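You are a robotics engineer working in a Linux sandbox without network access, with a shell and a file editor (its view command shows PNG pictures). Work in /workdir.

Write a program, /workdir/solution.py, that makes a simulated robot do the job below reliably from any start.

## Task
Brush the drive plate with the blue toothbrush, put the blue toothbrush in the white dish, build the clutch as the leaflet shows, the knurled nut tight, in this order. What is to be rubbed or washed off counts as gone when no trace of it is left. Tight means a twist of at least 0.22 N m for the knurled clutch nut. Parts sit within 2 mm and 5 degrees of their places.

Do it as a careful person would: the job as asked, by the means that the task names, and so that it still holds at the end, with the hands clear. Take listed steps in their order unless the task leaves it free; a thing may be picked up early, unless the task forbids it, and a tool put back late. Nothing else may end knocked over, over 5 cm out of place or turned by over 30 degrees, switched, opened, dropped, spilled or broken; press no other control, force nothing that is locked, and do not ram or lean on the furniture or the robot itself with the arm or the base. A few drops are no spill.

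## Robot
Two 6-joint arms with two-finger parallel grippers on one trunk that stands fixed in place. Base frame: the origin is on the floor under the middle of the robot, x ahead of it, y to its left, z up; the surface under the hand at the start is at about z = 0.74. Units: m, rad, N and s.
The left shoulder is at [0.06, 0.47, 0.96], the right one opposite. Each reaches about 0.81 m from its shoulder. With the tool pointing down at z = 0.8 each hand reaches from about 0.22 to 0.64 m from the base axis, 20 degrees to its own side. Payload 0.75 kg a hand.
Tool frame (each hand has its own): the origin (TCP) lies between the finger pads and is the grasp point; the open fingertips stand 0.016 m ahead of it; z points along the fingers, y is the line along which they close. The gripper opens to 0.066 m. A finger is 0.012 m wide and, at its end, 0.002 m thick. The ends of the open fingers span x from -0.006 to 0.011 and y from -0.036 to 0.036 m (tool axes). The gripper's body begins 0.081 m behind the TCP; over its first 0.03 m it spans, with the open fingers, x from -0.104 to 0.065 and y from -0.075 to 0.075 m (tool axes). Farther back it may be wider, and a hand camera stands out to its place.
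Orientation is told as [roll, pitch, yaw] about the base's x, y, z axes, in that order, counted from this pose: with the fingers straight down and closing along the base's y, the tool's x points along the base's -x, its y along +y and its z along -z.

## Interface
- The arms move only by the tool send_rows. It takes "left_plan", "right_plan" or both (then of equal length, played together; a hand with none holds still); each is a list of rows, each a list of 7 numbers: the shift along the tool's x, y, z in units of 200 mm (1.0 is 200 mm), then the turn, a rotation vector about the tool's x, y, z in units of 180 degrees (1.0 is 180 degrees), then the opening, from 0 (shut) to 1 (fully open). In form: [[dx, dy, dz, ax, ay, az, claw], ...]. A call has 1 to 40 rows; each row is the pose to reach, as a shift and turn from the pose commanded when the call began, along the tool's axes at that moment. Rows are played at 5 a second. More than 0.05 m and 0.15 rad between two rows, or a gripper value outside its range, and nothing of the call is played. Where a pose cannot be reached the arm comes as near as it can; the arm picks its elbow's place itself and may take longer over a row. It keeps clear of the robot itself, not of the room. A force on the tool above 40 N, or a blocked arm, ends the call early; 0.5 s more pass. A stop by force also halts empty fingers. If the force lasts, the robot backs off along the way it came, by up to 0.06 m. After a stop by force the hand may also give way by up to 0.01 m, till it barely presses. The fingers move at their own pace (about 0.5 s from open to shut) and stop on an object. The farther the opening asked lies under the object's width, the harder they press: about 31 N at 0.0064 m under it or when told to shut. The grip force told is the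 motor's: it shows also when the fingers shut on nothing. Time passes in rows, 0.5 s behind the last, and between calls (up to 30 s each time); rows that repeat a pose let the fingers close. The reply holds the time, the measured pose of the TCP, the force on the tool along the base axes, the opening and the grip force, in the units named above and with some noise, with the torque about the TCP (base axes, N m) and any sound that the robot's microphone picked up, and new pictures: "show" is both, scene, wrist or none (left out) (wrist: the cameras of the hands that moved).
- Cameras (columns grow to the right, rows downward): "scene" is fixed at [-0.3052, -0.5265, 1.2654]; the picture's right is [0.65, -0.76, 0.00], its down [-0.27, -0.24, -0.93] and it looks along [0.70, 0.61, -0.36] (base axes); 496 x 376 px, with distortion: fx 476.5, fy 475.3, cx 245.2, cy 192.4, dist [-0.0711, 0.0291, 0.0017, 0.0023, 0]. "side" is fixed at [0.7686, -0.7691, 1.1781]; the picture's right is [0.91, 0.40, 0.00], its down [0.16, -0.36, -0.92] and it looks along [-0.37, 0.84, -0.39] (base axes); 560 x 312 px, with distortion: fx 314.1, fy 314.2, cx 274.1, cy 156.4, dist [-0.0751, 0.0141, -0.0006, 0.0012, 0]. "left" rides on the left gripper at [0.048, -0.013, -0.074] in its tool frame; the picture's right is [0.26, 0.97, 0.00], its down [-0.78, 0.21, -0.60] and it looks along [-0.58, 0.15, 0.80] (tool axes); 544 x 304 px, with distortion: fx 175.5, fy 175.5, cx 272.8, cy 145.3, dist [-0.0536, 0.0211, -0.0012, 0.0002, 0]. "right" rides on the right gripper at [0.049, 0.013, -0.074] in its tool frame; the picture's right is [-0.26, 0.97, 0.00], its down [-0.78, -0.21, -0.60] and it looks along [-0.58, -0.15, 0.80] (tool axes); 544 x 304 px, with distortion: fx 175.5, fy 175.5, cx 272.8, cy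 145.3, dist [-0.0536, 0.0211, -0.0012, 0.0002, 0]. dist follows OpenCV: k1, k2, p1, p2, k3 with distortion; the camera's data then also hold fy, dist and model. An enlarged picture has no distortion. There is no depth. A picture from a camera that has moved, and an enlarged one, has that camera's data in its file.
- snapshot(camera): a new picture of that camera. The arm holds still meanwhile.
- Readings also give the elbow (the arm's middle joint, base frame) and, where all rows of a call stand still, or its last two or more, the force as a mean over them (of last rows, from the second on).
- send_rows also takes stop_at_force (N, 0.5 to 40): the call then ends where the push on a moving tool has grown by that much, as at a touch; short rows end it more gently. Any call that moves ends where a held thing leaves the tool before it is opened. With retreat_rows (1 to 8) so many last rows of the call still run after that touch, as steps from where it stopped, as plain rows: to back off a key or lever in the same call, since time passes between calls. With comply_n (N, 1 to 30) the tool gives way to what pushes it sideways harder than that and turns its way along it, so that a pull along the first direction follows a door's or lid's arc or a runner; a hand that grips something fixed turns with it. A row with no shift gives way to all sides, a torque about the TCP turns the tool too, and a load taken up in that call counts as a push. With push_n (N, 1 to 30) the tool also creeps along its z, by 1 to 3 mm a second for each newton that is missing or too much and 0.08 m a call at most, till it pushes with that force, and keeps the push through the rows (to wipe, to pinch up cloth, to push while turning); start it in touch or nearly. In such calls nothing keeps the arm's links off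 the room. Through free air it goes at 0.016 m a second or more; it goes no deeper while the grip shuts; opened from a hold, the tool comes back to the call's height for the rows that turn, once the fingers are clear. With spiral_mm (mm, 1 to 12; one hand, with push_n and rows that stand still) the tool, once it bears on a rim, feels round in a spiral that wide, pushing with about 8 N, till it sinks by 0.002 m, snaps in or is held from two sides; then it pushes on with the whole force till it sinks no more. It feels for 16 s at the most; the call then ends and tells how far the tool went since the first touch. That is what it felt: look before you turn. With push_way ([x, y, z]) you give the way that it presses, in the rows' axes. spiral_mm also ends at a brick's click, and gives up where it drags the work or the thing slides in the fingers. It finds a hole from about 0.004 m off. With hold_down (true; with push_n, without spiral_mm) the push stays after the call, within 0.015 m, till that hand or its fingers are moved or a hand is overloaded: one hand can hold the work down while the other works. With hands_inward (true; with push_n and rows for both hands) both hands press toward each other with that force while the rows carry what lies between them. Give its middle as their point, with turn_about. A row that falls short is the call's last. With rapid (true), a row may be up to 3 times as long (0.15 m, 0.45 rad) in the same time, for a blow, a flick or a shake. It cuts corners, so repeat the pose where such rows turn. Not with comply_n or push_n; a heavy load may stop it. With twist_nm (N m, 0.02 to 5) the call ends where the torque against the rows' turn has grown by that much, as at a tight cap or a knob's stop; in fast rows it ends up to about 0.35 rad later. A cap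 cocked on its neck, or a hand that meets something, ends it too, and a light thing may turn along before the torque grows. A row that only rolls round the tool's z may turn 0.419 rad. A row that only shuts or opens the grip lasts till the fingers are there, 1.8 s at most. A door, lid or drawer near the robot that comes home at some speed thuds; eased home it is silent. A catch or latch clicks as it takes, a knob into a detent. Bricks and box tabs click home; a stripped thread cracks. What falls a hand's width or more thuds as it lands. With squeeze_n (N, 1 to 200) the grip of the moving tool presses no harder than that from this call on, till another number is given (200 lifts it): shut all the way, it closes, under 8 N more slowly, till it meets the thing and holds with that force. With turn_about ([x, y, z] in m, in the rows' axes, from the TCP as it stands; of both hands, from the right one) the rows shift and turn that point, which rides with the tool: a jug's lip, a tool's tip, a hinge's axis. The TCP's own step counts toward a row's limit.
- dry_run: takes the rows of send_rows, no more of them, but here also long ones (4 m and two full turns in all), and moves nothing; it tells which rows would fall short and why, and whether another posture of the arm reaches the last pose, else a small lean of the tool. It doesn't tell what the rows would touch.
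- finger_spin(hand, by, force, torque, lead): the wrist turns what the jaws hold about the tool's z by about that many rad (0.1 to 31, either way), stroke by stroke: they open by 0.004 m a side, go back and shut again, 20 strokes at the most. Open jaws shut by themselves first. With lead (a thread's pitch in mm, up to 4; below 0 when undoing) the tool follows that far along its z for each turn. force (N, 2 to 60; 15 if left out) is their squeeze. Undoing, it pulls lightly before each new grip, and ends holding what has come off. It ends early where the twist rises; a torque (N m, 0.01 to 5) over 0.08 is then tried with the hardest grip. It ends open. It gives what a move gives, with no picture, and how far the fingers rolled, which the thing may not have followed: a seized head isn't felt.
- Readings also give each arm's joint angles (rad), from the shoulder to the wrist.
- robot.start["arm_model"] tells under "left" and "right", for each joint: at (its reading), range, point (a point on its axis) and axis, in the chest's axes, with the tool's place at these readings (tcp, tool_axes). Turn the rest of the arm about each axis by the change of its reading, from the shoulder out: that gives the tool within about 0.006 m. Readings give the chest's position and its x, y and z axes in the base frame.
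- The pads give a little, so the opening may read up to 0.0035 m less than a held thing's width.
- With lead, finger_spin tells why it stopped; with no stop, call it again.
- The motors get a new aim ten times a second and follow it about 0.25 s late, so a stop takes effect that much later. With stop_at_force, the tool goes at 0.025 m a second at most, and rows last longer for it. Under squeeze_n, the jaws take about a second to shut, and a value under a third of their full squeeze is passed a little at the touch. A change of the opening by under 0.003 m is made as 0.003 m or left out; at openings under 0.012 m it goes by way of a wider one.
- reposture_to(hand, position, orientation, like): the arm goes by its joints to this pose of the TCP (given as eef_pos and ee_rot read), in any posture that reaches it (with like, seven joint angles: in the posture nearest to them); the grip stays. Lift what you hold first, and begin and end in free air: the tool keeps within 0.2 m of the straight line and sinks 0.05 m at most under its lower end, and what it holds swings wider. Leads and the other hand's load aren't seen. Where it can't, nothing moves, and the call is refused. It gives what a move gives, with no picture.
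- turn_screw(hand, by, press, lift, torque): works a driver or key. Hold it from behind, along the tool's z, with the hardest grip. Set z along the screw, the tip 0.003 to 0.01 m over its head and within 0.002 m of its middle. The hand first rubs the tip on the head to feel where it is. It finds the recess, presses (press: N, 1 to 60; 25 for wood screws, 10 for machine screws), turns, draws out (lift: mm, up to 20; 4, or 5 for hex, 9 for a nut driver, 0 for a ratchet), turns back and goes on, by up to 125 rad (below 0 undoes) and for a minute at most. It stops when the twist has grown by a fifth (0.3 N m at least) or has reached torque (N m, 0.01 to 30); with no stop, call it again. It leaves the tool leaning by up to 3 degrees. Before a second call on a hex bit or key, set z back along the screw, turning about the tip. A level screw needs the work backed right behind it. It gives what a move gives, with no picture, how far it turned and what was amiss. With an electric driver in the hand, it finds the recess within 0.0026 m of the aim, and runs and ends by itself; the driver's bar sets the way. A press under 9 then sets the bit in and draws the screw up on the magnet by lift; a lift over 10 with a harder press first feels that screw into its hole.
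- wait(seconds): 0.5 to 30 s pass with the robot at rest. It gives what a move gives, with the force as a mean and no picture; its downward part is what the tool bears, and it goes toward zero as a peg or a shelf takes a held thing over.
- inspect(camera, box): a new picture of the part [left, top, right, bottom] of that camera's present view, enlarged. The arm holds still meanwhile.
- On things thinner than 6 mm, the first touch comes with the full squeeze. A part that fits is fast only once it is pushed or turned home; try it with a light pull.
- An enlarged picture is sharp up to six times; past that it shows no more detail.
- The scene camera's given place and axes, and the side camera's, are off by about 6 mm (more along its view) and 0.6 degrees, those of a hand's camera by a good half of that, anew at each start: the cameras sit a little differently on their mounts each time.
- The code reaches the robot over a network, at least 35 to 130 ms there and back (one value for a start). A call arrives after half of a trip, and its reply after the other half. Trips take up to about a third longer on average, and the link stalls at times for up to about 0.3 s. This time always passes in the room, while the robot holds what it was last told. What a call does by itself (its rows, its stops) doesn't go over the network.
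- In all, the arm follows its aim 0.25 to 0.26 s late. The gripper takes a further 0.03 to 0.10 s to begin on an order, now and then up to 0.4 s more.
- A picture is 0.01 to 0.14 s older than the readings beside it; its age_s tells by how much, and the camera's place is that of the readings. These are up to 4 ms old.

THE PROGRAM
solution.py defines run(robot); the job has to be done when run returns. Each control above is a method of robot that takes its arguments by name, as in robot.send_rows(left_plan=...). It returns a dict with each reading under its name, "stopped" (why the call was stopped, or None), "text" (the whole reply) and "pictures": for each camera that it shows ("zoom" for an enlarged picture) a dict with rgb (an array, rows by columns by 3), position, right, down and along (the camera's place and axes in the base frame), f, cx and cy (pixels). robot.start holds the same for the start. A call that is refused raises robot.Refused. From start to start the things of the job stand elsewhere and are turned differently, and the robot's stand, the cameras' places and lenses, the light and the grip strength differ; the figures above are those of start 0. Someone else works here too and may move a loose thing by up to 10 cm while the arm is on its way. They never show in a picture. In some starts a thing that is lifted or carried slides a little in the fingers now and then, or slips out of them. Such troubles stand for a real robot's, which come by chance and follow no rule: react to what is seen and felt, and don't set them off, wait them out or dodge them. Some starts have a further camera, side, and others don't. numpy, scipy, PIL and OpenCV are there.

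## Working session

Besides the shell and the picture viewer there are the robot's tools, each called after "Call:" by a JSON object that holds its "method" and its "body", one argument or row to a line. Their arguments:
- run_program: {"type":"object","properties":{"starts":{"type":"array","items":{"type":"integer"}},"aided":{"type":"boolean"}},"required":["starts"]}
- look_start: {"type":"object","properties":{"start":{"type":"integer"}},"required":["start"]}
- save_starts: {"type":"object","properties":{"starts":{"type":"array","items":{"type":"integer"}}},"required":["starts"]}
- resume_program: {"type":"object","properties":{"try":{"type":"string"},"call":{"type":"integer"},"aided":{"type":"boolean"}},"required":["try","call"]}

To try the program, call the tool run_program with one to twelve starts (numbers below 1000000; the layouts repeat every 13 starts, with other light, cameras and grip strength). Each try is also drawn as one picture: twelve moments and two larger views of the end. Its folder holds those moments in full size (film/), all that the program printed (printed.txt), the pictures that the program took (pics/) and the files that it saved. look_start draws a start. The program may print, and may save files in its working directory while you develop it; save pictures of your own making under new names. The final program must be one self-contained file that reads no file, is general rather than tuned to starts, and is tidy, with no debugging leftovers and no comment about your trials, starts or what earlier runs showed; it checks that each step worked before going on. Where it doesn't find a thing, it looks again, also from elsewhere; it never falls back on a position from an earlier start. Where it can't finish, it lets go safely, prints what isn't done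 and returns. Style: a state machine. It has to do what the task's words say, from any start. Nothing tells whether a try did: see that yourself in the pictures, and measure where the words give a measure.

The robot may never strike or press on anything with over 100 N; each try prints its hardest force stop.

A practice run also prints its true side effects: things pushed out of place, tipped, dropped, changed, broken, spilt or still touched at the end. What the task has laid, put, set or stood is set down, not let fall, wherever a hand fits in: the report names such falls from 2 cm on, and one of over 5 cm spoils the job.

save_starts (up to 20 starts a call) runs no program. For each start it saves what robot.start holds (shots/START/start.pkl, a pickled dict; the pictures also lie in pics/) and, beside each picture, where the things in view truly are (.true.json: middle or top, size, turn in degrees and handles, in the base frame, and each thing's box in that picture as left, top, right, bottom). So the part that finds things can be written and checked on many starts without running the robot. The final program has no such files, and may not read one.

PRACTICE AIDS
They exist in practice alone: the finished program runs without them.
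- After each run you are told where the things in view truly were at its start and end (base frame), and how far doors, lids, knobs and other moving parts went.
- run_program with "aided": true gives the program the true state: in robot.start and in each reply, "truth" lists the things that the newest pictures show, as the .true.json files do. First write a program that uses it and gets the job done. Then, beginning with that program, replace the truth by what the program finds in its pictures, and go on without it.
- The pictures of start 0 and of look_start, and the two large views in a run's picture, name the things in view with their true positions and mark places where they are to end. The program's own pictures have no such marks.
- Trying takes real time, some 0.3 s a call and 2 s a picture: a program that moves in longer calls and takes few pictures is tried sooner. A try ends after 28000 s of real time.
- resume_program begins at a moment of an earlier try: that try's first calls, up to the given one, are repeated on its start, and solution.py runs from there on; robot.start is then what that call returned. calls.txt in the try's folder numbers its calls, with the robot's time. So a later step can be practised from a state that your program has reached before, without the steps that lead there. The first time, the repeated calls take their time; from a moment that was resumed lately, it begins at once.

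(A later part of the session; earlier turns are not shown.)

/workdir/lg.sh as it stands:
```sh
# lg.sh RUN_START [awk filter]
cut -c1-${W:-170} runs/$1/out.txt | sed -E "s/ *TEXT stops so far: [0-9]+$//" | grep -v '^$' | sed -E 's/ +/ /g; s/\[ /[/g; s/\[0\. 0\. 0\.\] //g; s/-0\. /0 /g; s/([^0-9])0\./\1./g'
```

```bash
cd /workdir && cat src/k_hand.py src/l_team.py
```

```text
# ----------------------------------------------------------------------------- a hand at work

class Mishap(Exception):
    """A step went wrong in a way that a fresh look may mend."""


class Search:
    """Where an opening may be, given the places at which a part has met its rim."""

    GRID = np.stack(np.meshgrid(*[np.arange(-4, 4.01, 0.2)] * 2), -1) * MM

    def __init__(self, window):
        self.window = window
        self.belief = (1 + np.sum(self.GRID ** 2, -1) / MM ** 2) ** -2.0

    def missed(self, place):
        self.belief *= 1 - 0.85 * np.exp(-np.sum((self.GRID - place) ** 2, -1) / self.window ** 2)

    def best(self):
        chance = cv2.GaussianBlur(self.belief, (0, 0), 0.6 * self.window / (0.2 * MM))
        return np.r_[self.GRID[np.unravel_index(np.argmax(chance), chance.shape)], 0]


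class Hand(Arm):
    """An arm at work: it looks at things, takes them and sets them down."""

    def __init__(self, robot, name, world):
        super().__init__(robot, name)
        self.world, self.calibration = world, Calibration(self)
        self.held = None            # the thing in the hand
        self.hold = None            # the grip that was chosen for it
        self.grasp = None           # the tool's pose in that thing's frame, as last seen

    # -- travelling

    def bulk(self):
        """Points on the hand and on what it holds, in the tool frame."""
        points = np.r_[finger_points(max(self.width, self.claw * OPENING)), BODY]
        return np.r_[points, move(inv(self.grasp), self.held.kind.points)] if self.held else points

    def travel(self, T):
        """Go to a pose, as low as is safe but over everything on the way."""
        points = self.bulk()
        poses = [self.tool_at(q) for q in [self.goal] + self.sweep(self.joints_for(T))]
        lifts = np.pad([self.world.lift(move(P, points)) for P in poses], 1, "edge")
        way = [self.raised(P, lifts[k:k + 3].max()) for k, P in enumerate(poses)]
        route = self.line(way[0], 15 * MM) + [self.joints_for(way[0])] * int(lifts[0] > 10 * MM)
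        for start, end in zip(way, way[1:]):
            route += self.line(end, 40 * MM, start)
        route += [route[-1]] * int(lifts[-1] > 10 * MM) + self.line(T, 12 * MM, way[-1])
        self.need(self.send(route + route[-1:], learn=length(route[-1] - self.goal)))

    def need(self, arrived):
        """Raise a mishap if a move was cut short or the held thing has gone."""
        if self.held and (self.width < 0.5 * self.hold.width or self.says("left the tool")):
            lost = self.let_go()
            lost.T, lost.known = flat(*lost.T[:2, 3], TABLE, yaw_of(lost.T)), False
            lost.level = TABLE if lost.kind in (SPRING, NUT) else None
            raise Mishap(f"the {lost.kind.name} slipped out of the hand")
        if not arrived:
            raise Mishap(f"the {self.name} arm was stopped")

    def park(self):
        side = np.sign(self.chain.shoulder[1])
        self.travel(pose(self.chain.shoulder + [0.32 if self.held else 0.24, 0.04 * side, -0.02], leaning(0.15 * side, 0)))

    def view_pose(self, point, distance, turn=0.0, lean=0.0):
        """A pose from which the camera sees a point behind the fingers."""
        home, points = self.bearing(point), self.bulk()
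        for farther in (0, 0.03, 0.06):
            for angle in sorted(np.arange(-0.3, 1.1, 0.05), key=lambda angle: abs(angle - lean)):
                R = rot(polar(angle, home - np.pi / 2)) @ leaning(home + turn, 0)
                ray = unit(R @ [-0.3, self.mount[1, 3] * (40 if self.held else -5), 1.0])
                T = pose(point - ray * (distance + farther) - R @ self.mount[:3, 3], R)
                if self.strain(T) < 4 and self.world.clearance(move(T, points)) > 20 * MM:
                    return T
        return None

    def view(self, point, distance, turn=0.0, lean=0.0):
        """Go where the camera sees a point; False if there is no such place."""
        self.claw = self.claw if self.held else 1.0
        T = self.view_pose(point, distance, turn, lean)
        if T is not None:
            self.travel(T)
        return T is not None

    # -- looking

    def picture(self, points, margin=0.0, of_held=False):
        """A picture enlarged round points in the room, with the fingers and a brush in them struck out."""
        points = (points[:, None] + polar(margin, spokes(4))).reshape(-1, 3)
        view = self.look(move(inv(self.tool @ self.mount), points))
        mask_fingers(view, self.width, self.mount)
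        if self.held and self.held.kind is BRUSH and not of_held:
            mask(view, move(inv(self.grasp @ self.mount), BRUSH.points))
        return view

    def camera(self, view):
        return self.tool_at(view.q) @ self.mount

    def hiders(self, view, thing):
        """What may hide a thing, with its pose in the camera."""
        back = inv(self.camera(view))
        near = [(other.kind.shape, back @ other.T) for other in self.world.things
                if other is not thing and other.kind.shape.solids
                and length(other.middle - thing.middle) < other.kind.radius + thing.kind.radius + 0.02]
        if self.held and self.held is not thing:
            near.append((self.held.kind.shape, inv(self.grasp @ self.mount)))
        return near

    def learn_mount(self, least):
        """Find how the camera sits on the hand, from the fingers in its pictures.
        False if less than that share of their outline shows."""
        fits = []
        for width in (0.6 * OPENING, OPENING):
            self.grip(width)
            shape, T = finger_shape(self.width, self.mount), inv(self.mount)
            view = self.look(move(T, shape.rows[:, :3]), 0.3)
            _, found = max((view.match(shape, shifted(T, UP * depth), 0.14 * view.f, blur=1.5)
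                            for depth in np.arange(-21, 22, 3) * MM), key=lambda found: found[0])
            fits.append(refine(shape, pose(found[:3, 3], T[:3, :3]), [(view, np.eye(4), [])],
                               scatter(8 * MM, 0.01), 10, T))
            self.note("mount", view, shape, fits[-1])
        if min(fit.share for fit in fits) < least:
            return False
        for fit in fits:
            self.calibration.add_mount(fit)
        return True

    def seek(self, view, thing, doubt, turn):
        """Fit a thing that may be this far off its pose to a picture."""
        spread = self.calibration.doubt(view, thing.T, thing.spot) + thing.spread(doubt, turn)
        return locate(view, thing.kind.shape, inv(self.camera(view)) @ thing.T,
                      spread + scatter(2.5 * MM, DEG) * thing.landmark, self.hiders(view, thing))

    def sight(self, thing, doubt, turn, view=None):
        """Look at a thing that may be this far off its pose, and correct the pose.
        A landmark also improves the calibration. False if the thing is not there."""
        calibration = self.calibration
        view = view or self.picture(thing.points, 3 * doubt + 3 * MM)
        fit = self.seek(view, thing, doubt, turn)
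        self.note("sight", view, thing.kind, fit, thing.T)
        if fit.share < 0.5 or fit.count < 20:
            return False
        if thing.landmark:
            if thing.spot not in calibration.spots:
                thing.spot = Spot(self.camera(view) @ fit.T, thing.level)
            calibration.add(view, thing.spot, fit)
            fit = refine(thing.kind.shape, fit.T, [(view, np.eye(4), self.hiders(view, thing))],
                         calibration.doubt(view, thing.spot.T, thing.spot), 2,
                         inv(self.camera(view)) @ thing.spot.T)
        T = self.camera(view) @ fit.T
        thing.T = T if thing.lying or thing.level is None else flat(*T[:3, 3], yaw_of(T))
        return True

    def recognise(self, thing):
        """Look at a thing from close by, in whichever way it may lie; False if it is not there."""
        if not self.view(thing.middle, 0.12 + 0.8 * min(thing.kind.radius, 0.1)):
            return False
        view, thing.spot = self.picture(thing.points, 27 * MM), None
        turn = np.pi if thing.kind in LANDMARKS and not thing.known else 8 * DEG
        postures, shares = thing.postures(self.bearing(thing.middle)), []
        for thing.T in postures if len(postures) > 1 else []:
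            shares.append(self.seek(view, thing, 8 * MM, turn).share + 0.05 * (not shares))
        thing.T = postures[int(np.argmax(shares or [0]))]
        if not self.sight(thing, 8 * MM, turn, view):
            return False
        if thing.rest and not thing.rest.known:
            self.see_rest(view, thing)
        thing.known = True
        return True

    def see_rest(self, view, disc):
        """Find how the rest under a disc is turned."""
        rest, camera = disc.rest, self.camera(view)
        rest.T = flat(*disc.T[:2, 3], disc.T[2, 3] - REST, yaw_of(rest.T))
        fit = locate(view, rest.kind.shape, inv(camera) @ rest.T,
                     scatter(np.array([2, 2, 0.5]) * MM, np.array([0.3, 0.3, 6]) * DEG), self.hiders(view, rest))
        self.note("sight", view, rest.kind, fit, rest.T)
        T = camera @ fit.T if fit.share > 0.5 else rest.T
        rest.T, rest.known = flat(*T[:2, 3], TABLE, yaw_of(T)), True

    def note(self, *what):
        pass

    def calibrate(self, thing, distance):
        """Look at a thing from five sides, to find the errors in the arm's readings."""
        seen, doubt, turn = 0, 15 * MM, 5 * DEG
        for aside, lean, scale in ((0, 0, 1.1), (1.2, 0.3, 1), (-1.2, 0.15, 1), (0, 0.6, 1), (-0.3, 0.1, 0.9)):
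            if self.view(thing.middle, distance * scale, aside, lean) and self.sight(thing, doubt, turn):
                seen, doubt, turn = seen + 1, 2 * MM, DEG
        return seen >= 4

    def check_hold(self, loose):
        """See how the thing lies in the hand; `loose` widens the search for it."""
        kind, G = self.held.kind, self.grasp
        self.held.T = self.tool @ inv(G)
        view = self.picture(self.held.points, 5 * MM * loose + 3 * MM, of_held=True)
        pads = carry(flat(*move(G, TIP), np.arctan2(-G[0, 1], G[1, 1])))
        turns = np.array([0.4, 1.5, 0.3] if kind is BRUSH else [0.4, 1, 2]) * DEG
        spread = pads @ scatter(np.array([1, 0.3, 0.5]) * MM, turns) @ pads.T
        fit, wide = (locate(view, kind.shape, inv(G @ self.mount), spread * scale ** 2, self.hiders(view, self.held))
                     for scale in (loose, 6))
        self.note("hold", view, kind, fit, self.held.T, wide)
        if wide.share > max(fit.share + 0.07, 0.55):
            fit = wide
        if fit.share > 0.42 and fit.count > 12:
            self.grasp = inv(self.mount @ fit.T)

    # -- taking and setting down

    def take(self, thing, grip):
        """Come down on a thing, close on it and lift it."""
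        self.claw = grip.opening / OPENING
        self.travel(shifted(thing.T @ grip.T, UP * (thing.kind.height + 14 * MM)))
        if not self.sight(thing, 2 * MM, 1.5 * DEG):
            raise Mishap(f"the {thing.kind.name} is not where it was")
        T = thing.T @ grip.T
        self.need(self.poise(shifted(T, UP * 5 * MM), within=1.0 * MM))
        for attempt in range(5):
            self.need(self.stroke(shifted(T, -UP * 1.2 * MM * grip.flush), 9 * MM, not grip.flush))
            miss = self.miss(T)
            self.note("take", miss)
            if length(miss[:2]) < 1.5 * MM and (grip.flush or abs(miss[2]) < grip.slack):
                break
        if not grip.flush:
            self.ease()
        self.grip(0, 6, squeeze_n=200)
        G = inv(thing.T) @ self.tool
        self.note("closed", self.miss(T))
        if not -4 * MM < self.width - grip.width < 2.5 * MM:
            self.release(grip.opening, 30 * MM)
            raise Mishap(f"the fingers missed the {thing.kind.name}")
        self.held, self.hold = thing, grip
        self.grasp = G @ pose((0, (inv(G) @ grip.T)[1, 3], 0))
        self.world.things.remove(thing)
        self.need(self.slide(self.raised(T, 35 * MM), 6 * MM))
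        self.check_hold(2.5)

    def let_go(self):
        """Give the held thing back to the world, where the hand last had it."""
        thing, self.held = self.held, None
        thing.T, thing.spot, thing.rest, thing.level = self.tool @ inv(self.grasp), None, None, None
        self.world.things.append(thing)
        return thing

    def release(self, opening, rise):
        """Open the fingers and draw the hand straight up."""
        if self.held:
            self.let_go()
        self.ease()
        self.grip(opening)
        self.slide(self.raised(self.tool, rise), 6 * MM)

    def held_miss(self, T):
        """By what the held thing is off from a pose."""
        return (self.tool @ inv(self.grasp))[:3, 3] - T[:3, 3]

    def enter(self, gate, depth, window, tries=10):
        """Peck the held part past a rim that it meets at the pose `gate`; False if it will not go."""
        search, bias = Search(window), np.zeros(3)
        for _ in range(tries):
            aim = search.best()
            self.need(self.stroke(shifted(gate, aim + bias - UP * depth) @ self.grasp, depth + 5 * MM))
            miss = self.held_miss(gate)
            self.note("peck", miss, aim, bias)
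            if miss[2] < -0.5 * depth:
                return True
            search.missed(miss[:2])
            bias[:2] += 0.5 * (aim - miss)[:2]
        return False

    def settle(self, T):
        """Lower the held part to a pose until it bears; the height by which it stays short."""
        self.need(self.slide(shifted(T, -UP * 1.5 * MM) @ self.grasp, 3 * MM))
        for beyond in (3.5 * MM, 5.5 * MM):
            if self.held_miss(T)[2] > 1.5 * MM:
                self.need(self.slide(shifted(T, -UP * beyond) @ self.grasp, 3 * MM))
        self.note("settle", self.held_miss(T))
        return self.held_miss(T)[2]

    def set_down(self, place):
        """Stand the held thing in a place and let go of it."""
        thing = self.held
        self.travel(shifted(place, UP * 20 * MM) @ self.grasp)
        self.check_hold(1.5)
        low = max(0.0, -move(self.grasp, finger_points(self.width))[:, 2].min())
        self.need(self.poise(shifted(place, UP * (low + 5 * MM)) @ self.grasp, within=1.5 * MM))
        self.need(self.stroke(shifted(place, UP * (low - 0.7 * MM)) @ self.grasp, 8 * MM))
        self.note("set", self.held_miss(place))
        self.release(self.width + 10 * MM, 40 * MM)
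        thing.T = flat(*thing.T[:2, 3], place[2, 3], yaw_of(thing.T) - yaw_of(place)) @ pose(axes=place[:3, :3])
        thing.level = TABLE if tilt_of(place) < DEG else None


# ----------------------------------------------------------------------------- both hands

ROWS = (0.33, 0.5, 0.67)
SCANS = {"left": [(x, y) for y, way in ((0.56, 1), (0.27, -1), (-0.02, 1)) for x in ROWS[::way]],
         "right": [(x, y) for y, way in ((-0.33, 1), (-0.04, -1)) for x in ROWS[::way]]}
FIELD = np.array([[0.11, 0.2, 0], [0.11, -0.2, 0], [-0.11, 0.17, 0], [-0.11, -0.17, 0]])


class Team:
    """Both hands, of which one at a time is out over the table, and their search for things."""

    def __init__(self, robot):
        self.world = World()
        self.planner = Planner(self.world)
        self.left, self.right = self.hands = [Hand(robot, name, self.world) for name in ("left", "right")]
        self.out = self.right

    def use(self, hand):
        if self.out is not hand:
            self.out.park()
            self.out = hand
        return hand

    def scan(self, hand, places=None, shift=(0, 0)):
        """Pictures from high over some places, or else over the hand's whole side of the table."""
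        self.use(hand)
        points = [np.r_[np.add(place[:2], shift), TABLE] for place in (SCANS[hand.name] if places is None else places)]
        return [(hand, hand.picture(point + FIELD)) for point in points
                if hand.view(point, 0.34, -0.8 * hand.bearing(point), 0.15)]

    def take_stock(self, shots):
        """Enter what the pictures show of the things that are still missing; True if none is left."""
        charts = {height: Chart(shots, height) for height in {height for height, _ in STOCK.values()}}
        for kind, (height, _) in STOCK.items():
            missing = kind.count - len(self.world.all(kind))
            for thing in charts[height].things(kind, self.world)[:missing] if missing else []:
                self.world.add(thing)
        self.world.ground = np.vstack([thing.points[:, :2] for thing in self.world.things if thing.kind is not LEAFLET])
        return all(len(self.world.all(kind)) == kind.count for kind in STOCK)

    def search(self, kind, hand, near=None):
        """Look for a thing round a place, and then all over the table."""
        other = self.right if hand is self.left else self.left
        rounds = [] if near is None else [(hand, [near]), (hand, near + polar(0.12, spokes(4)))]
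        for scanner, places in rounds + [(hand, None), (other, None)]:
            chart = Chart(self.scan(scanner, places), STOCK[kind][0])
            for thing in chart.things(kind, self.world)[:2]:
                thing.level = None if kind is BRUSH else thing.level
                self.world.add(thing)
                if scanner.recognise(thing):
                    return thing
                self.world.things.remove(thing)
        raise Mishap(f"no {kind.name} is to be found")

    def loose(self, kind):
        """The things of a kind that are not on the jig; they are sought if none is known."""
        things = [thing for thing in self.world.all(kind) if not thing.fitted]
        return things or [self.search(kind, self.out)]

    def find(self, hand, thing):
        """The thing as seen from close by, or the one that is found in its stead."""
        if self.use(hand).recognise(thing):
            return thing
        self.world.things.remove(thing)
        return self.search(thing.kind, hand, thing.middle)

    def align(self, by_left, by_right):
        """Make both arms agree on a point that they have seen."""
        ways = [np.cross(UP, by_left - hand.chain.shoulder)[:2] * sign for hand, sign in zip(self.hands, (1, -1))]
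        angles = np.linalg.solve(np.column_stack(ways), (by_right - by_left)[:2])
        if np.abs(angles).max() > 8 * DEG:
            raise Mishap("the arms do not agree on where the drive plate lies")
        turn, _ = [hand.calibration.swing(angle) for hand, angle in zip(self.hands, angles)]
        for thing in self.world.things:
            thing.T = turn @ thing.T

    def shift(self, thing, user, onward, limit=np.inf):
        """Move a part to where its user can work with it; False if that would cost more than the limit."""
        plans = {hand: self.planner.shift(hand, thing, user, onward) for hand in self.hands if not hand.held}
        hand = min(plans, key=lambda hand: plans[hand][2])
        if plans[hand][2] >= limit:
            if limit == np.inf:
                raise Mishap(f"the {thing.kind.name} is out of reach")
            return False
        if tilt_of(plans[hand][1]) > LEAN / 2:
            self.find(hand, self.world.one(PLATE))
        thing = self.find(hand, thing)
        grip, place, cost = self.planner.shift(hand, thing, user, onward)
        if cost < np.inf:
            self.take(hand, thing, grip)
            hand.set_down(place)
            thing.moves += 1
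        return True

    def take(self, hand, thing, grip):
        self.planner.failed.append(thing.T @ grip.T)
        self.use(hand).take(thing, grip)
        self.planner.failed.pop()

    def put_down(self, hand):
        """Stand the held thing on a free part of the table."""
        spots = self.world.free_spots(hand.held, [hand.chain.shoulder])
        for spot in spots:
            place = self.planner.place_for(hand, [flat(*(spot + UP * MM), yaw) for yaw in HEADINGS], 30 * MM)
            if place is not None:
                return self.use(hand).set_down(shifted(place, -UP * MM))
        raise Mishap(f"there is no room for the {hand.held.kind.name}")
```

```bash
cd /workdir && cat src/j_plan.py src/g_arm.py
```

```text
# ----------------------------------------------------------------------------- grips

class Grip:
    """A way to hold a part: the tool's pose in the part's frame, and the openings for it."""

    def __init__(self, T, width, gap, cost=0.0, slack=1 * MM):
        self.T, self.width, self.opening = T, width, min(width + 2 * gap, OPENING)
        self.cost = cost
        self.slack = slack          # by how much its height may be off
        self.flush = False          # the fingertips stand on what the part lies on


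def pinch(middle, heading, tilt, low):
    """The tool's pose that has the pads' middle line at a point, and their ends at height low."""
    pad = finger_corners(0.0, 1)[[0, 1, 5, 4]] @ leaning(0, tilt).T
    pad[:, 2] += (lift := low - pad[:, 2].min())
    across = [a[0] + (b[0] - a[0]) * (middle[2] - a[2]) / (b[2] - a[2])
              for a, b in zip(pad, np.roll(pad, -1, 0)) if (a[2] - middle[2]) * (b[2] - middle[2]) < 0]
    return flat(middle[0], middle[1], 0, heading) @ pose((-np.mean(across), 0, lift), leaning(0, tilt))


TILTS = np.array([0, 10, 18, 25, 30, 35, 40, 45, 50]) * DEG
HEADINGS = spokes(24)

# For the round parts: width, room beside each finger, slack, and the choices of the fingertips'
# height, the height of the hold and their cost.
ROUND_GRIPS = {PLATE: (28.4, 9, 3, [(18, 28, 0)]), COVER: (40, 9, 1.5, [(5, 9, 0)]),
               NUT: (35, 9, 1.5, [(3.5, 9, 0)]), SPRING: (10.4, 8, 1.8, [(11, 17, 0), (15, 19, 1)])}
# For the discs: the inner and outer radius of the wall, at the tabs or teeth and between them.
WALL_GRIPS = {FRICTION: [(30.8, 54.45), (30.8, 49.45)], STEEL: [(26.65, 50), (30.35, 50)]}


def grips_for(thing, world):
    """All the ways to take a thing as it lies."""
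    kind = thing.kind
    if kind is BRUSH:
        return [Grip(pinch(BRUSH_HOLD, 0, tilt, 11 * MM), 12 * MM, 10 * MM, tilt ** 2, 1.3 * MM) for tilt in TILTS[:6]]
    if kind in DISCS:
        return wall_grips(thing, world)
    if thing.lying:
        hold = move(thing.T, UP * 15 * MM) - UP * kind.radius
        ground = inv(thing.T) @ flat(*hold, np.arctan2(thing.T[1, 2], thing.T[0, 2]) + np.pi)
        return [Grip(ground @ pinch((0, 0, kind.radius), 0, tilt, 1.5 * MM), 10.4 * MM, 8 * MM)
                for tilt in np.arange(35, 60, 5) * DEG]
    width, gap, slack, holds = ROUND_GRIPS[kind]
    return [Grip(pinch((0, 0, hold * MM), heading, tilt, low * MM), width * MM, gap * MM,
                 cost + 2 * tilt ** 2, slack * MM)
            for low, hold, cost in holds for tilt in TILTS for heading in HEADINGS]


def wall_grips(disc, world):
    """A disc is too wide for the hand, so it is taken by its wall: one finger goes into its bore.
    The hold is sure only where the fingertips reach below the disc or stand square on the ground."""
    kind, grips = disc.kind, []
    for index, angle in enumerate(spokes(2 * round(2 * np.pi / kind.shape.period))):
        inner, outer = np.array(WALL_GRIPS[kind][index % 2]) * MM
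        middle = polar((inner + outer) / 2, angle, kind.height / 2)
        for heading, tilt in product((angle + np.pi / 2, angle - np.pi / 2), TILTS):
            grip = Grip(pinch(middle, heading, tilt, -1.2 * MM), outer - inner, 5.5 * MM, 3 * (index % 2) + 2 * tilt ** 2)
            tips = np.r_[finger_points(grip.opening)[:48], finger_points(grip.width)[:48]]
            room = world.clearance(move(disc.T @ grip.T, tips), [disc])
            if room > 0.5 * MM:
                grip.cost += max(0.0, 2 - room / (1.5 * MM)) ** 2
            else:
                grip.T, grip.flush = shifted(grip.T, UP * 1.2 * MM), True
                grip.cost += 3 + AWKWARD * min(2.0, tilt / TILTS[1])
            grips.append(grip)
    return grips


BRUSH_HOLD = np.array([67, 0, 17.5]) * MM       # over the bristles, so that they settle flat on the work
BRISTLES = np.array([67, 0, 5.3]) * MM
SCRUBBING = pose(axes=rot([0, -3.2 * DEG, 0])) @ pose(-BRISTLES)    # the brush, from the middle of the bristles
BRISTLE_RIM = np.array([(x, y, 0) for x in (-22, -11, 0, 11, 22) for y in (-6, 6)]) * MM
# The choices for a brush stroke: its radius on the plate, its angle off the wanted one, half its
# length, and the brush's turn from the arm's direction.
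STROKES = np.array(list(product((34, 38, 42, 47, 52), (0, -12, 12, -24, 24), (16, 12, 9),
                                range(-135, 136, 15)))) * [MM, DEG, MM, DEG]


class Planner:
    """Chooses grips, places and strokes that the arms can reach and that leave room for the hand."""

    def __init__(self, world):
        self.world = world
        self.failed = []            # poses of the tool at which a taking went wrong

    def cost(self, arm, T, width, rise, ignore=()):
        """The cost of a pose of the tool that is come down on from a height."""
        cost = arm.strain(T)
        if cost < np.inf:
            cost += 0.3 * arm.strain(shifted(T, UP * rise))
        if cost < np.inf:
            cost += self.world.crowding(T, width, ignore)
        return cost

    def taking(self, arm, thing, grip):
        T = thing.T @ grip.T
        shunned = sum(length(step_of(inv(T) @ other) / [0.01, 0.01, 0.01, 0.3, 0.3, 0.3]) < 1 for other in self.failed)
        return grip.cost + 2 * shunned + self.cost(arm, T, grip.opening, 30 * MM, [thing])

    def taking_later(self, arm, thing):
        """The least cost of taking a thing once the clutch stands on the jig."""
        self.world.things.append(Thing(CLUTCH, self.world.one(JIG).T))
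        cost = min(self.taking(arm, thing, grip) for grip in grips_for(thing, self.world))
        self.world.things.pop()
        return cost

    def best(self, arm, thing, places, rise=30 * MM):
        """The best grip on a thing for putting it in one of the places, that place, and their cost."""
        known, best = {}, (None, None, np.inf)
        for grip in grips_for(thing, self.world):
            taking = self.taking(arm, thing, grip)
            if taking >= best[2]:
                continue
            for place in places:
                T = place @ grip.T
                key = tuple(np.round(T[:3] * 2000).ravel().astype(int))
                if key not in known:
                    known[key] = self.cost(arm, T, grip.width + 5 * MM, rise, [thing])
                if taking + known[key] < best[2]:
                    best = grip, place, taking + known[key]
        return best

    def place_for(self, hand, places, rise):
        """The best of the places for the thing as it lies in the hand; None if none will do."""
        costs = [self.cost(hand, place @ hand.grasp, hand.width + 5 * MM, rise) for place in places]
        return places[int(np.argmin(costs))] if min(costs, default=np.inf) < np.inf else None

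    def stands(self, thing, shoulders):
        """The poses in which a thing may be put by. A disc may also lean on the drive plate's rim,
        which leaves room for the fingertips beneath it."""
        stands = [flat(*spot) for spot in self.world.free_spots(thing, shoulders)]
        for plate in self.world.all(PLATE) if thing.kind in DISCS else []:
            for spot in self.world.free_spots(thing, shoulders, plate):
                stands.append(pose(spot + UP * 50 * MM * LEAN, rot(unit(np.cross(plate.middle - spot, UP)) * LEAN)))
        return stands

    def shift(self, hand, thing, user, onward):
        """The grip and the place with which a hand best puts a part ready for its user, and their cost.
        onward(part) tells the cost of the work that is to follow."""
        best, period = (None, None, np.inf), thing.kind.shape.period or HEADINGS[1]
        if min(self.taking(hand, thing, grip) for grip in grips_for(thing, self.world)) == np.inf:
            return best
        for stand, first in product(self.stands(thing, [hand.chain.shoulder, user.chain.shoulder]),
                                    np.arange(0, period - 0.01, max(HEADINGS[1], period / 12))):
            places = [stand @ flat(0, 0, 0, yaw) for yaw in spokes(round(2 * np.pi / period), first)]
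            self.world.things.remove(thing)
            later = onward(Thing(thing.kind, places[0]))
            self.world.things.append(thing)
            if later < best[2]:
                grip, place, cost = self.best(hand, thing, [shifted(place, UP * MM) for place in places])
                if later + cost < best[2]:
                    best = grip, shifted(place, -UP * MM), later + cost
        return best

    def rubbing(self, hand, plate, grasp):
        """The cost of a brush stroke on each eighth of the plate's place, from the arm's far side on."""
        home = hand.bearing(plate.middle) - yaw_of(plate.T)
        return np.array([self.stroke(hand, plate, home + angle, grasp)[2] for angle in spokes(8, np.pi / 8)])

    def stroke(self, hand, plate, angle, grasp):
        """The tool's pose in the middle of a brush stroke near an angle on the plate, half its length,
        and its cost. Strokes swing about the shoulder, whose lag then tells how hard the bristles bear."""
        radius, off, half, aside = STROKES.T
        middle = move(plate.T, polar(radius, angle + off, FACE))
        home = np.arctan2(*(middle - hand.chain.shoulder).T[1::-1])
        way = polar(half, home + np.pi / 2)
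        points = np.r_[finger_points(14 * MM), move(inv(grasp), BRUSH.points)]

        def from_hub(points):
            """How far from the plate's axis points that ride with the bristles come, in each stroke."""
            passed = ((middle - plate.middle)[:, None] + way[:, None] * [[-1], [0], [1]]) @ [[1], [1j], [0]]
            return np.abs(passed + np.exp(1j * (home + aside))[:, None, None] * (points @ [1, 1j, 0]))

        riding, swept = move(SCRUBBING @ grasp, points), from_hub(BRISTLE_RIM)
        costs = (off / 0.3) ** 2 + (16 * MM - half) / (10 * MM) + (swept.max((1, 2)) - 54 * MM).clip(0) / (12 * MM)
        costs[swept.min((1, 2)) < 20.5 * MM] = np.inf
        costs[from_hub(riding[riding[:, 2] < PLATE.height]).min((1, 2)) < 18 * MM] = np.inf
        ignore, best = [plate] + self.world.all(BRUSH), (None, 0.0, AWKWARD)
        for k in np.argsort(costs):
            if costs[k] >= best[2]:
                break
            T = flat(*middle[k], home[k] + aside[k]) @ SCRUBBING @ grasp
            cost = costs[k] + hand.strain(T)
            if cost < best[2]:
                passed = np.vstack([move(T, points) + side * way[k] for side in (-1, 1)] + [move(T, BODY)])
                if self.world.clearance(passed + UP * 5 * MM, ignore) > 8 * MM:
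                    best = T, half[k], cost
        return best

    def turns(self, hand, nut):
        """The grip on the nut that allows the longest turns, and the yaws from and to which it turns."""
        home, options = hand.bearing(nut.middle), []
        for tilt in TILTS:
            grasp, ends = pinch((0, 0, 9 * MM), 0, tilt, 3.5 * MM), []
            for way in (5 * DEG, -5 * DEG):
                yaw = home
                while abs(yaw - home) < 2.3 and self.cost(hand, flat(*nut.T[:3, 3], yaw + way) @ grasp,
                                                          NUT_OPENING, 10 * MM, [nut]) < 4:
                    yaw += way
                ends.append(yaw)
            options.append((ends[0] - ends[1] - tilt, grasp, *ends))
        return max(options, key=lambda option: option[0])[1:]


NUT_OPENING = 46 * MM
LEAN = 4.3 * DEG            # of a disc that lies on the drive plate's rim

# ----------------------------------------------------------------------------- the arms

class Arm:
    """One arm: its readings, the errors found in them, and its moves.

    Poses are true ones. `errors` holds the joints' offsets (6), the base's shift and
    tilt (5) and the camera's place on its mount (6).
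    """

    ERROR_SPREAD = np.r_[np.array([1.2, 1, 1, 4, 1.5, 4]) * DEG, np.array([3, 3, 4]) * MM,
                         np.full(2, 0.3 * DEG), np.array([4, 4, 7]) * MM, np.full(3, 0.4 * DEG)]
    PLAY = np.array([0.09, 0.72, 0.36, 0.08, 0.15, 0.1]) * DEG    # lag of each joint by friction
    SAG = np.array([0, -0.5, 0.05, 0, -0.18, 0]) * DEG            # and by the arm's weight
    RUN_UP = np.array([0.2, 0.3, 0.4, 0.5, 0.5, 0.5]) * DEG
    STRETCH = 0.594             # the farthest that the wrist goes from the shoulder
    REACH = 0.745               # and the farthest that a slanting hand takes things from
    TOUCH = 4.0                 # friction alone reads as less upward force than this

    def __init__(self, robot, name):
        self.robot, self.name = robot, name
        start = robot.start
        self.chain = Chain(start["arm_model"][name], np.array(start["chest position"]).round(2))
        self.lens = start["pictures"][name]
        self.read(start)
        self.told_mount = inv(self.told) @ View(self.lens).told
        self.errors = np.zeros(len(self.ERROR_SPREAD))
        self.claw = min(1.0, self.width / OPENING + 0.01)
        self.lag = np.c_[self.SAG, self.PLAY]           # per joint: steady part, part by direction
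        self.lag_doubt = np.array([np.diag([0.5 * DEG, 0.25 * p]) ** 2 for p in self.PLAY])
        self.side = np.zeros(6)                         # which way each joint last went
        self.aim, self.goal = self.told, self.q

    def read(self, reply):
        axes = Rotation.from_euler("xyz", reply[self.name + "_ee_rot"]).as_matrix() @ FINGERS_DOWN
        self.told = pose(reply[self.name + "_eef_pos"], axes)
        self.q = self.chain.inverse(self.told)
        self.width = reply[self.name + "_width"]
        self.force = np.array(reply[self.name + "_wrist_force"])
        self.torque = np.array(reply[self.name + "_torque"])
        self.reply = reply

    def says(self, words):
        return words in self.reply["text"]

    # -- the calibrated model

    @property
    def base(self):
        foot = self.chain.shoulder
        return pose(foot) @ nudge(np.r_[self.errors[6:11], 0]) @ pose(-foot)

    @property
    def mount(self):
        return self.told_mount @ nudge(self.errors[11:])

    def tool_at(self, q):
        return self.base @ self.chain.forward(q + self.errors[:6])[0]

    @property
    def tool(self):
        return self.tool_at(self.q)

    def joints_for(self, T):
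        return self.chain.inverse(inv(self.base) @ T) - self.errors[:6]

    def camera_at(self, q):
        """The camera's pose, and its twist about the origin per joint angle and per error."""
        T, points, axes = self.chain.forward(q + self.errors[:6])
        camera = self.base @ T @ self.mount
        by_joint = np.c_[np.cross(points, axes), axes].T
        by_base = carry(pose(self.chain.shoulder))[:, :5]
        return camera, by_joint, np.c_[by_joint, by_base, carry(camera)]

    def strain(self, T):
        """How awkward a pose is for the arm; infinite if it is out of reach."""
        told = inv(self.base) @ T
        stretch = self.chain.stretch(told)
        if not 0.17 < stretch < self.STRETCH:
            return np.inf
        q = self.chain.inverse(told) - self.errors[:6]
        low, high = self.chain.limits.T
        if np.any((q < low + 0.05) | (q > high - 0.05)) or q[4] < 0.3 or abs(q[3]) > 1.7:
            return np.inf
        return (max(0, (stretch - 0.56) / 0.034) ** 2 + max(0, (0.8 - q[4]) / 0.4) ** 2
                + 0.5 * q[3] ** 2 + 0.1 * q[5] ** 2)

    # -- moves

    def send(self, route, learn=None, **options):
        """Play joint angles as rows, each led by the lag that its joints will have."""
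        aims, last, pace = [], self.aim, 3 if options.get("rapid") else 1
        for q in route:
            self.side = np.clip(self.side + (q - self.goal) / (0.06 * DEG), -1, 1)
            self.goal = q
            aim = self.chain.forward(q + self.lag[:, 0] + self.lag[:, 1] * self.side)[0]
            step = step_of(inv(last) @ aim)
            count = 1 + int(max(length(step[:3]) / 0.048, length(step[3:]) / 0.145) / pace)
            aims += [last @ nudge(step * (k + 1) / count) for k in range(count)]
            last = aim
        rows = []
        for aim in aims:
            step = step_of(inv(self.aim) @ aim)
            rows.append([*(step[:3] / 0.2).tolist(), *(step[3:] / np.pi).tolist(), self.claw])
            if len(rows) == 40 or length(step[3:]) > 2.5 or aim is aims[-1]:
                self.read(self.robot.send_rows(**{self.name + "_plan": rows}, **options))
                self.aim, rows = aim, []
                if self.reply["stopped"] or self.says("commanded pose is now") or self.says("out of reach"):
                    self.resume()
                    return False
        if learn is not None and self.force[2] < self.TOUCH:
            self.learn(learn)
        return True

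    def resume(self):
        """Take up from the readings after the robot has moved the arm by itself."""
        self.side, self.goal, self.aim = np.zeros(6), self.q, self.told
        self.lag_doubt[:, 0, 0] += (0.3 * self.PLAY) ** 2

    def learn(self, travel):
        """Correct the joints' lags by how far they came to rest from their goal."""
        for j, miss in enumerate(self.goal - self.q):
            doubt, h = self.lag_doubt[j], np.array([1.0, self.side[j]])
            doubt[0, 0] += (0.1 * DEG) ** 2 * (0.5 + 10 * travel)
            gain = doubt @ h / (h @ doubt @ h + (0.13 * DEG) ** 2)
            self.lag[j] += gain * np.clip(miss, -2 * DEG, 2 * DEG)
            doubt -= np.outer(gain, h @ doubt)
        self.lag[:, 1] = np.clip(self.lag[:, 1], 0.3 * self.PLAY, 2 * self.PLAY)

    def line(self, T, step, start=None):
        """Joint angles along a straight line of the tool."""
        start = self.tool_at(self.goal) if start is None else start
        shift, turn = T[:3, 3] - start[:3, 3], rotvec(T @ inv(start))
        count = int(np.ceil(max(length(shift) / step, length(turn) / 0.13, 1)))
        return [self.joints_for(pose(start[:3, 3] + shift * t, rot(turn * t) @ start[:3, :3]))
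                for t in np.arange(1, count + 1) / count]

    def sweep(self, q):
        """Joint angles along a straight line of the joints."""
        change = q - self.goal
        count = int(np.ceil(max(np.abs(change) @ [0.65, 0.65, 0.4, 0.2, 0.2, 0] / 0.035,
                                length(change) / 0.12, 1)))
        return list(self.goal + np.outer(np.arange(1, count + 1) / count, change))

    def slide(self, T, step, **options):
        route = self.line(T, step)
        return self.send(route + route[-1:], **options)

    def stroke(self, T, height, free=False):
        """Come down on a pose from above. The joints stick, so each takes a run-up and arrives
        from a known side. A stroke that touches nothing teaches how far they lag."""
        top = shifted(T, UP * height)
        down, first = self.line(T, 4 * MM, top), self.joints_for(top)
        start = first - np.where(down[-1] >= first, 1, -1) * self.RUN_UP
        route = self.line(top, 8 * MM)[:-1] + [start, start, first] + down + down[-1:]
        return self.send(route, learn=0.1 if free else None)

    def miss(self, T, point=TIP):
        """By what a point of the hand is off from where it would be at this pose."""
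        return move(self.tool, point) - move(T, point)

    def poise(self, T, point=TIP, within=0.7 * MM):
        """Repeat strokes in free air until they end close to the pose."""
        for _ in range(4):
            if not self.stroke(T, 9 * MM, free=True):
                return False
            if length(self.miss(T, point)) < within:
                break
        return True

    def ease(self):
        """Take the strain off the shoulder, which would else creep on or keep pressing."""
        self.side[1] = 0.0
        self.goal = np.r_[self.goal[0], self.q[1], self.goal[2:]]

    def raised(self, T, lift):
        """The pose that much higher, drawn in as far as the arm's reach demands."""
        inward = unit(np.r_[(self.chain.shoulder - T[:3, 3])[:2], 0])
        for pull in np.arange(0, 0.2, 0.003):
            high = shifted(T, UP * lift + inward * pull)
            if self.chain.stretch(inv(self.base) @ high) < self.STRETCH + 3 * MM:
                break
        return high

    def grip(self, width, rows=4, **options):
        self.claw = float(np.clip(width / OPENING, 0, 1))
        return self.send([self.goal] * rows, **options)

    def bearing(self, point):
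        """The direction from the shoulder to a point."""
        return np.arctan2(*(point - self.chain.shoulder)[1::-1])

    # -- pictures

    def look(self, points=None, margin=0.1, zoom=6.0):
        """A picture from the hand's camera, enlarged round points given in the camera's frame."""
        size = np.array(self.lens["rgb"].shape[1::-1], float)
        low, span = np.zeros(2), size
        if points is not None:
            xy = points[:, :2] / np.maximum(points[:, 2:], 0.02)
            square = np.minimum(np.sum(xy ** 2, 1, keepdims=True), 3)
            xy *= 1 + self.lens["dist"][0] * square + self.lens["dist"][1] * square ** 2
            pixels = np.clip(xy * self.lens["f"] + [self.lens["cx"], self.lens["cy"]], 0, size)
            span = size * np.clip(np.max(np.ptp(pixels, axis=0) / size) * (1 + margin), 1 / zoom, 1)
            low = np.clip((pixels.min(0) + pixels.max(0) - span) / 2, 0, size - span)
        box = [int(v) for v in np.round(np.r_[low, low + span])]
        view = View(self.robot.inspect(camera=self.name, box=box)["pictures"]["zoom"])
        view.q = self.chain.inverse(view.told @ inv(self.told_mount))
        return view
```

```bash
cd /workdir && cat lb.sh; cat exp/dev3.py; sh lb.sh 026_start29 'fit_part t=1196'
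```

```text
# lb.sh RUN [from pattern] : compact build log
W=${W:-150} sh lg.sh $1 | sed -n "/${2:-== stow}/,\$p" | sed -E 's/ (friction|steel) disc/ \1/; s/drive plate/plate/; s/ cpu [0-9]+//; s/ wide [0-9.]+//; s/the commanded pose is now the measured one//'

import re, pickle, time, builtins, traceback, sys
np.set_printoptions(precision=2,suppress=True,linewidth=170)
_out=open('out.txt','w')
def print(*a,**k): builtins.print(*a,**k,file=_out,flush=True)
NAMES={FRICTION:'friction disc',STEEL:'steel disc',PLATE:'drive plate',COVER:'spring cover',NUT:'knurled clutch nut',SPRING:'clutch spring',BRUSH:'blue toothbrush',BRUSH_REST:'brush rest',DISH:'brush dish'}
def truth(reply,name):
    t=reply.get('truth',[]); t=t if isinstance(t,list) else t['things']
    return [x for x in t if x['name']==name]
def mm(T): return np.r_[T[:3,3]*1e3,rotvec(T)/DEG]
def desc(arm,T): return 't%2.0f h%4.0f s%.3f'%(tilt_of(T)/DEG,wrap(np.arctan2(-T[0,1],T[1,1])-arm.bearing(T[:3,3]))/DEG,arm.chain.stretch(inv(arm.base)@T))
LOG=[]; MOVES=[]; BaseHand=Hand
class Spy:
    """keeps the truth of the last picture"""
    def __init__(s,r): s.r=r; s.start=r.start; s.last={}; s.Refused=r.Refused
    def inspect(s,**k): s.last=s.r.inspect(**k); return s.last
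    def __getattr__(s,n): return getattr(s.r,n)
class Hand(BaseHand):
    def read(self,reply):
        super().read(reply)
        odd=[l for l in reply.get('text','').split('\n') if l and not re.fullmatch(r'stops so far: \d+(, the hardest at \d+ N)?',l) and not l.startswith(('time','left_','right_','chest','left joints','right joints'))]
        if odd and reply is not self.robot.start: print('   TEXT',' | '.join(odd)[:200])
    def send(s,route,learn=None,**o):
        lag=s.lag.copy(); ok=super().send(route,learn,**o); MOVES.append(dict(hand=s.name,route=np.array(route),q=s.q,side=s.side.copy(),lag=lag,learn=learn,ok=ok,held=s.held and s.held.kind.name,force=s.force,aim=s.aim,t=s.reply['time'],by=sys._getframe(2).f_code.co_name)); return ok
    def keep(s,tag,v,items=(),**more):
        im=v.rgb[:,:,::-1].copy()
        for sh,T,col in items:
            _,px,_,w,_=v.outline(sh,T)
            for u in px[w>0][::2]: cv2.circle(im,tuple(np.round(u*16).astype(int)),10,col,-1,cv2.LINE_AA,4)
        cv2.imwrite('d%03d_%s.jpg'%(len(LOG),tag.replace(' ','')),im)
        LOG.append(dict(tag=tag,hand=s.name,rgb=v.rgb,f=v.f,c=v.centre,told=v.told,q=v.q,width=s.width,M=s.mount,cam=s.camera(v),Ts=[i[1] for i in items],free=np.packbits(v.free),truth=s.robot.last.get('truth'),**more))
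    def true(s,kind,T):
        ts=truth(s.robot.last,NAMES.get(kind,'-')); c=move(T,UP*kind.height/2)
        if not ts: return ''
        t=min(ts,key=lambda t:length(np.array(t.get('centre',t.get('top')))-c)); p=np.array(t.get('centre',t.get('top')))
        return 'T(%d,%d,%d) d%s y%d/%d t%s'%(*np.round((p-UP*TABLE)*1e3),np.round((c-p)*1e3).astype(int),t['yaw'],round(yaw_of(T)/DEG),t.get('tilt'))
    def note(s,what,*a):
        if what in('sight','hold'):
            v,kind,fit,T,*w=a; s.keep(what+'_'+kind.name,v,[(kind.shape,fit.T,(0,255,255))],prior=T,by=sys._getframe(2).f_code.co_name,share=fit.share)
            print('  %d %s %s %.2f %d'%(len(LOG)-1,what,kind.name,fit.share,fit.count),np.round(mm(inv(T)@s.camera(v)@fit.T),1),'w%.1f wide %.2f'%(s.width*1e3,w[0].share) if what=='hold' else '',s.true(kind,s.camera(v)@fit.T))
        elif what=='disc': print('  disc',a[0]*1e3,'yaw %.1f dip %.1f'%(a[1]/DEG,tilt_of(a[2])/DEG),s.force)
        elif what=='rub': print(' %.1f:%.1f/%.0f/%.0fN'%(a[0]*1e3,a[2]*1e3,a[1]*1e3,s.force[2]),end='')
        elif what=='mount': s.keep('mount',a[0],[(a[1],a[2].T,(0,255,255))]); print('  mount %.2f'%a[2].share,step_of(inv(s.told_mount)@inv(a[2].T))[:3]*1e3)
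        elif what=='tint': print('  tint',' '.join('%3.0f'%(x*1e3) for x in a[0]))
        else: print('  '+what,*[np.round(np.array(x)*1e3,1) for x in a],s.force,'w%.1f'%(s.width*1e3))
    def take(s,thing,grip):
        print('  grip',s.name,desc(s,thing.T@grip.T),'w%.0f'%(grip.width*1e3),'flush'*grip.flush); super().take(thing,grip)
class Dev(Job):
    def note(s,trouble):
        if not isinstance(trouble,Mishap): print(traceback.format_exc())
    def scan(s,hand,*a,**k):
        shots=super().scan(hand,*a,**k)
        for _,v in shots: hand.keep('survey',v)
        return shots
    def take_stock(s,shots):
        r=super().take_stock(shots); print('  stock',r,' '.join('%s(%d,%d)'%(t.kind.name[:6],*(t.T[:2,3]*1e3)) for t in s.world.things)); return r
def _traced(name):
    f=getattr(Job,name)
    def g(s,*a):
        print('\n=='[name not in('rub','inspect_plate'):],name,'t=%.0f'%max(h.reply['time'] for h in s.hands),'cpu %.0f'%time.process_time(),s.step[0].name if name in('take_part','fit_part') else ''); return f(s,*a)
    setattr(Dev,name,g)
for _n in 'clear_jig recover give_up finish calibrate_left calibrate_right survey take_brush turn_plate rub inspect_plate stow take_part fit_part check_seat tighten shift search put_down'.split(): _traced(_n)
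_best=Planner.best
def _b(s,*a):
    r=_best(s,*a)
    if sys._getframe(1).f_code.co_name=='take_part': print('  cost %.1f'%r[2],end='')
    return r
Planner.best=_b
_stroke,_turns,_place=Planner.stroke,Planner.turns,Planner.place_for
def _s(s,hand,plate,angle,grasp):
    T,half,cost=_stroke(s,hand,plate,angle,grasp)
    if T is not None and sys._getframe(1).f_code.co_name=='rub': B=inv(plate.T)@T@inv(grasp); p=move(B,BRISTLES); a=np.arctan2(p[1],p[0]); print('  stroke want %.0f at %.0f r%.0f skew %.0f half %.0f rubcost %.1f'%(wrap(angle)/DEG,a/DEG,length(p[:2])*1e3,wrap(yaw_of(B)-a-np.pi/2,np.pi)/DEG,half*1e3,cost),desc(hand,T))
    return T,half,cost
def _t(s,hand,nut):
    g,a,b=_turns(s,hand,nut); print('  turns tilt %.0f range %.0f'%(tilt_of(g)/DEG,(a-b)/DEG)); return g,a,b
def _p(s,hand,places,rise):
    p=_place(s,hand,places,rise); print('  place',p is not None and desc(hand,p@hand.grasp)); return p
Planner.stroke,Planner.turns,Planner.place_for=_s,_t,_p
def run(robot):
    j=Dev(Spy(robot))
    try: j.run()
    except BaseException: print(traceback.format_exc())
    finally: pickle.dump(dict(log=LOG,moves=MOVES,errors={a.name:a.errors for a in j.hands},start=robot.start),open('log.pkl','wb'))
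_shift=Planner.shift
def _sh(s,hand,thing,user,onward):
    t=time.process_time(); g,p,c=_shift(s,hand,thing,user,onward); print('  shiftplan',hand.name,thing.kind.name,'c %.1f'%c,p is not None and ('(%d,%d) lean %.0f'%(*(p[:2,3]*1e3),tilt_of(p)/DEG),desc(hand,p@g.T)),'cpu %.0f'%(time.process_time()-t)); return g,p,c
Planner.shift=_sh
== fit_part t=1196 plate
 place t18 h -10 s.562
 98 hold plate .65 137 [.3 -.5 .1 -.2 -.1 0 ] w28.2 T(568,122,115) d[0 0 0] y-90/-90 t1
 99 hold plate .62 135 [0 -.6 -.3 0 0 . ] w28.2 T(569,120,122) d[1 1 0] y-89/-89 t0
 100 sight jig .50 5 [3.9 .5 -.2 0 . .6] 
 peck [.5 -1.3 -1.8] [. .5 -1.2] w28.2
 peck [-1. 1.5 -6.7] [-.2 .2 . ] [-.2 .6 . ] [3.3 -1.9 -2. ] w28.2
 peck [.1 1. -2.6] [.9 -.1 -.3] w28.2
 peck [1.5 -.8 -1.1] [. -.2 . ] [0 -.5 . ] [.3 -.2 -.9] w28.2
 peck [. . -3.4] [-.2 -.2 . ] [-.8 -.2 . ] [1. -1.2 -1.5] w28.2
 settle [1. -.3 .4] [-.3 -.1 -.9] w28.2
== check_seat t=1238 
 101 sight plate .88 240 [.4 .4 -.1 0 .1 .2] T(570,120,69) d[1 0 1] y-89/-90 t0
== take_part t=1238 spring
 102 sight spring .98 92 [-2.5 1. 0 . . 0 ] T(706,149,11) d[1 1 0] y50/0 t0
 cost inf== shift t=1241 
 shiftplan left spring c inf False
 shiftplan right spring c inf False
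Trouble: the spring is out of reach.
== recover t=1241 
== take_part t=1243 spring
 103 sight spring .97 90 [.3 -.3 -.1 0 . . ] T(706,149,11) d[1 1 0] y50/0 t0
 cost inf== shift t=1246 
 shiftplan left spring c inf False
 shiftplan right spring c inf False
Trouble: the spring is out of reach.
== recover t=1246 
== take_part t=1247 spring
 104 sight spring .98 91 [.1 .1 .1 0 . . ] T(706,149,11) d[1 1 0] y50/0 t0
 cost inf== shift t=1249 
 shiftplan left spring c inf False
 shiftplan right spring c inf False
Trouble: the spring is out of reach.
== recover t=1249 
== take_part t=1251 spring
 105 sight spring .97 90 [-.2 -.1 . 0 . . ] T(706,149,11) d[1 1 0] y50/0 t0
 cost inf== shift t=1252 
 shiftplan left spring c inf False
 shiftplan right spring c inf False
Trouble: the spring is out of reach.
== recover t=1252 
== take_part t=1254 spring
 106 sight spring .98 91 [. .1 -.2 0 . . ] T(706,149,11) d[1 1 0] y50/0 t0
 cost inf== shift t=1256 
 shiftplan left spring c inf False
 shiftplan right spring c inf False
Trouble: the spring is out of reach.
== recover t=1256 
== take_part t=1258 spring
 107 sight spring .98 91 [-.1 -.1 .1 0 . . ] T(706,149,11) d[1 1 0] y50/0 t0
 cost inf== shift t=1259 
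 shiftplan left spring c inf False
 shiftplan right spring c inf False
Trouble: the spring is out of reach.
== recover t=1259 
== take_part t=1261 spring
 108 sight spring .98 91 [0 .1 . 0 . . ] T(706,149,11) d[1 1 0] y50/0 t0
 cost inf== shift t=1262 
 shiftplan left spring c inf False
 shiftplan right spring c inf False
Trouble: the spring is out of reach.
== recover t=1262 
== take_part t=1264 spring
 109 sight spring .97 90 [-.1 0 -.1 0 . . ] T(706,149,11) d[1 1 0] y50/0 t0
 cost inf== shift t=1266 
 shiftplan left spring c inf False
 shiftplan right spring c inf False
Trouble: the spring is out of reach.
== recover t=1266 
== take_part t=1267 spring
 110 sight spring .98 91 [.2 .1 . 0 . . ] T(706,149,11) d[1 1 0] y50/0 t0
 cost inf== shift t=1269 
 shiftplan left spring c inf False
 shiftplan right spring c inf False
Trouble: the spring is out of reach.
== recover t=1269 
== take_part t=1270 spring
 111 sight spring .98 91 [-.1 -.3 0 0 . . ] T(706,149,11) d[1 1 0] y50/0 t0
 cost inf== shift t=1272 
 shiftplan left spring c inf False
 shiftplan right spring c inf False
Trouble: the spring is out of reach.
== recover t=1272 
== give_up t=1274 
== finish t=1274 
Not done: build the clutch; tighten the nut.
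```

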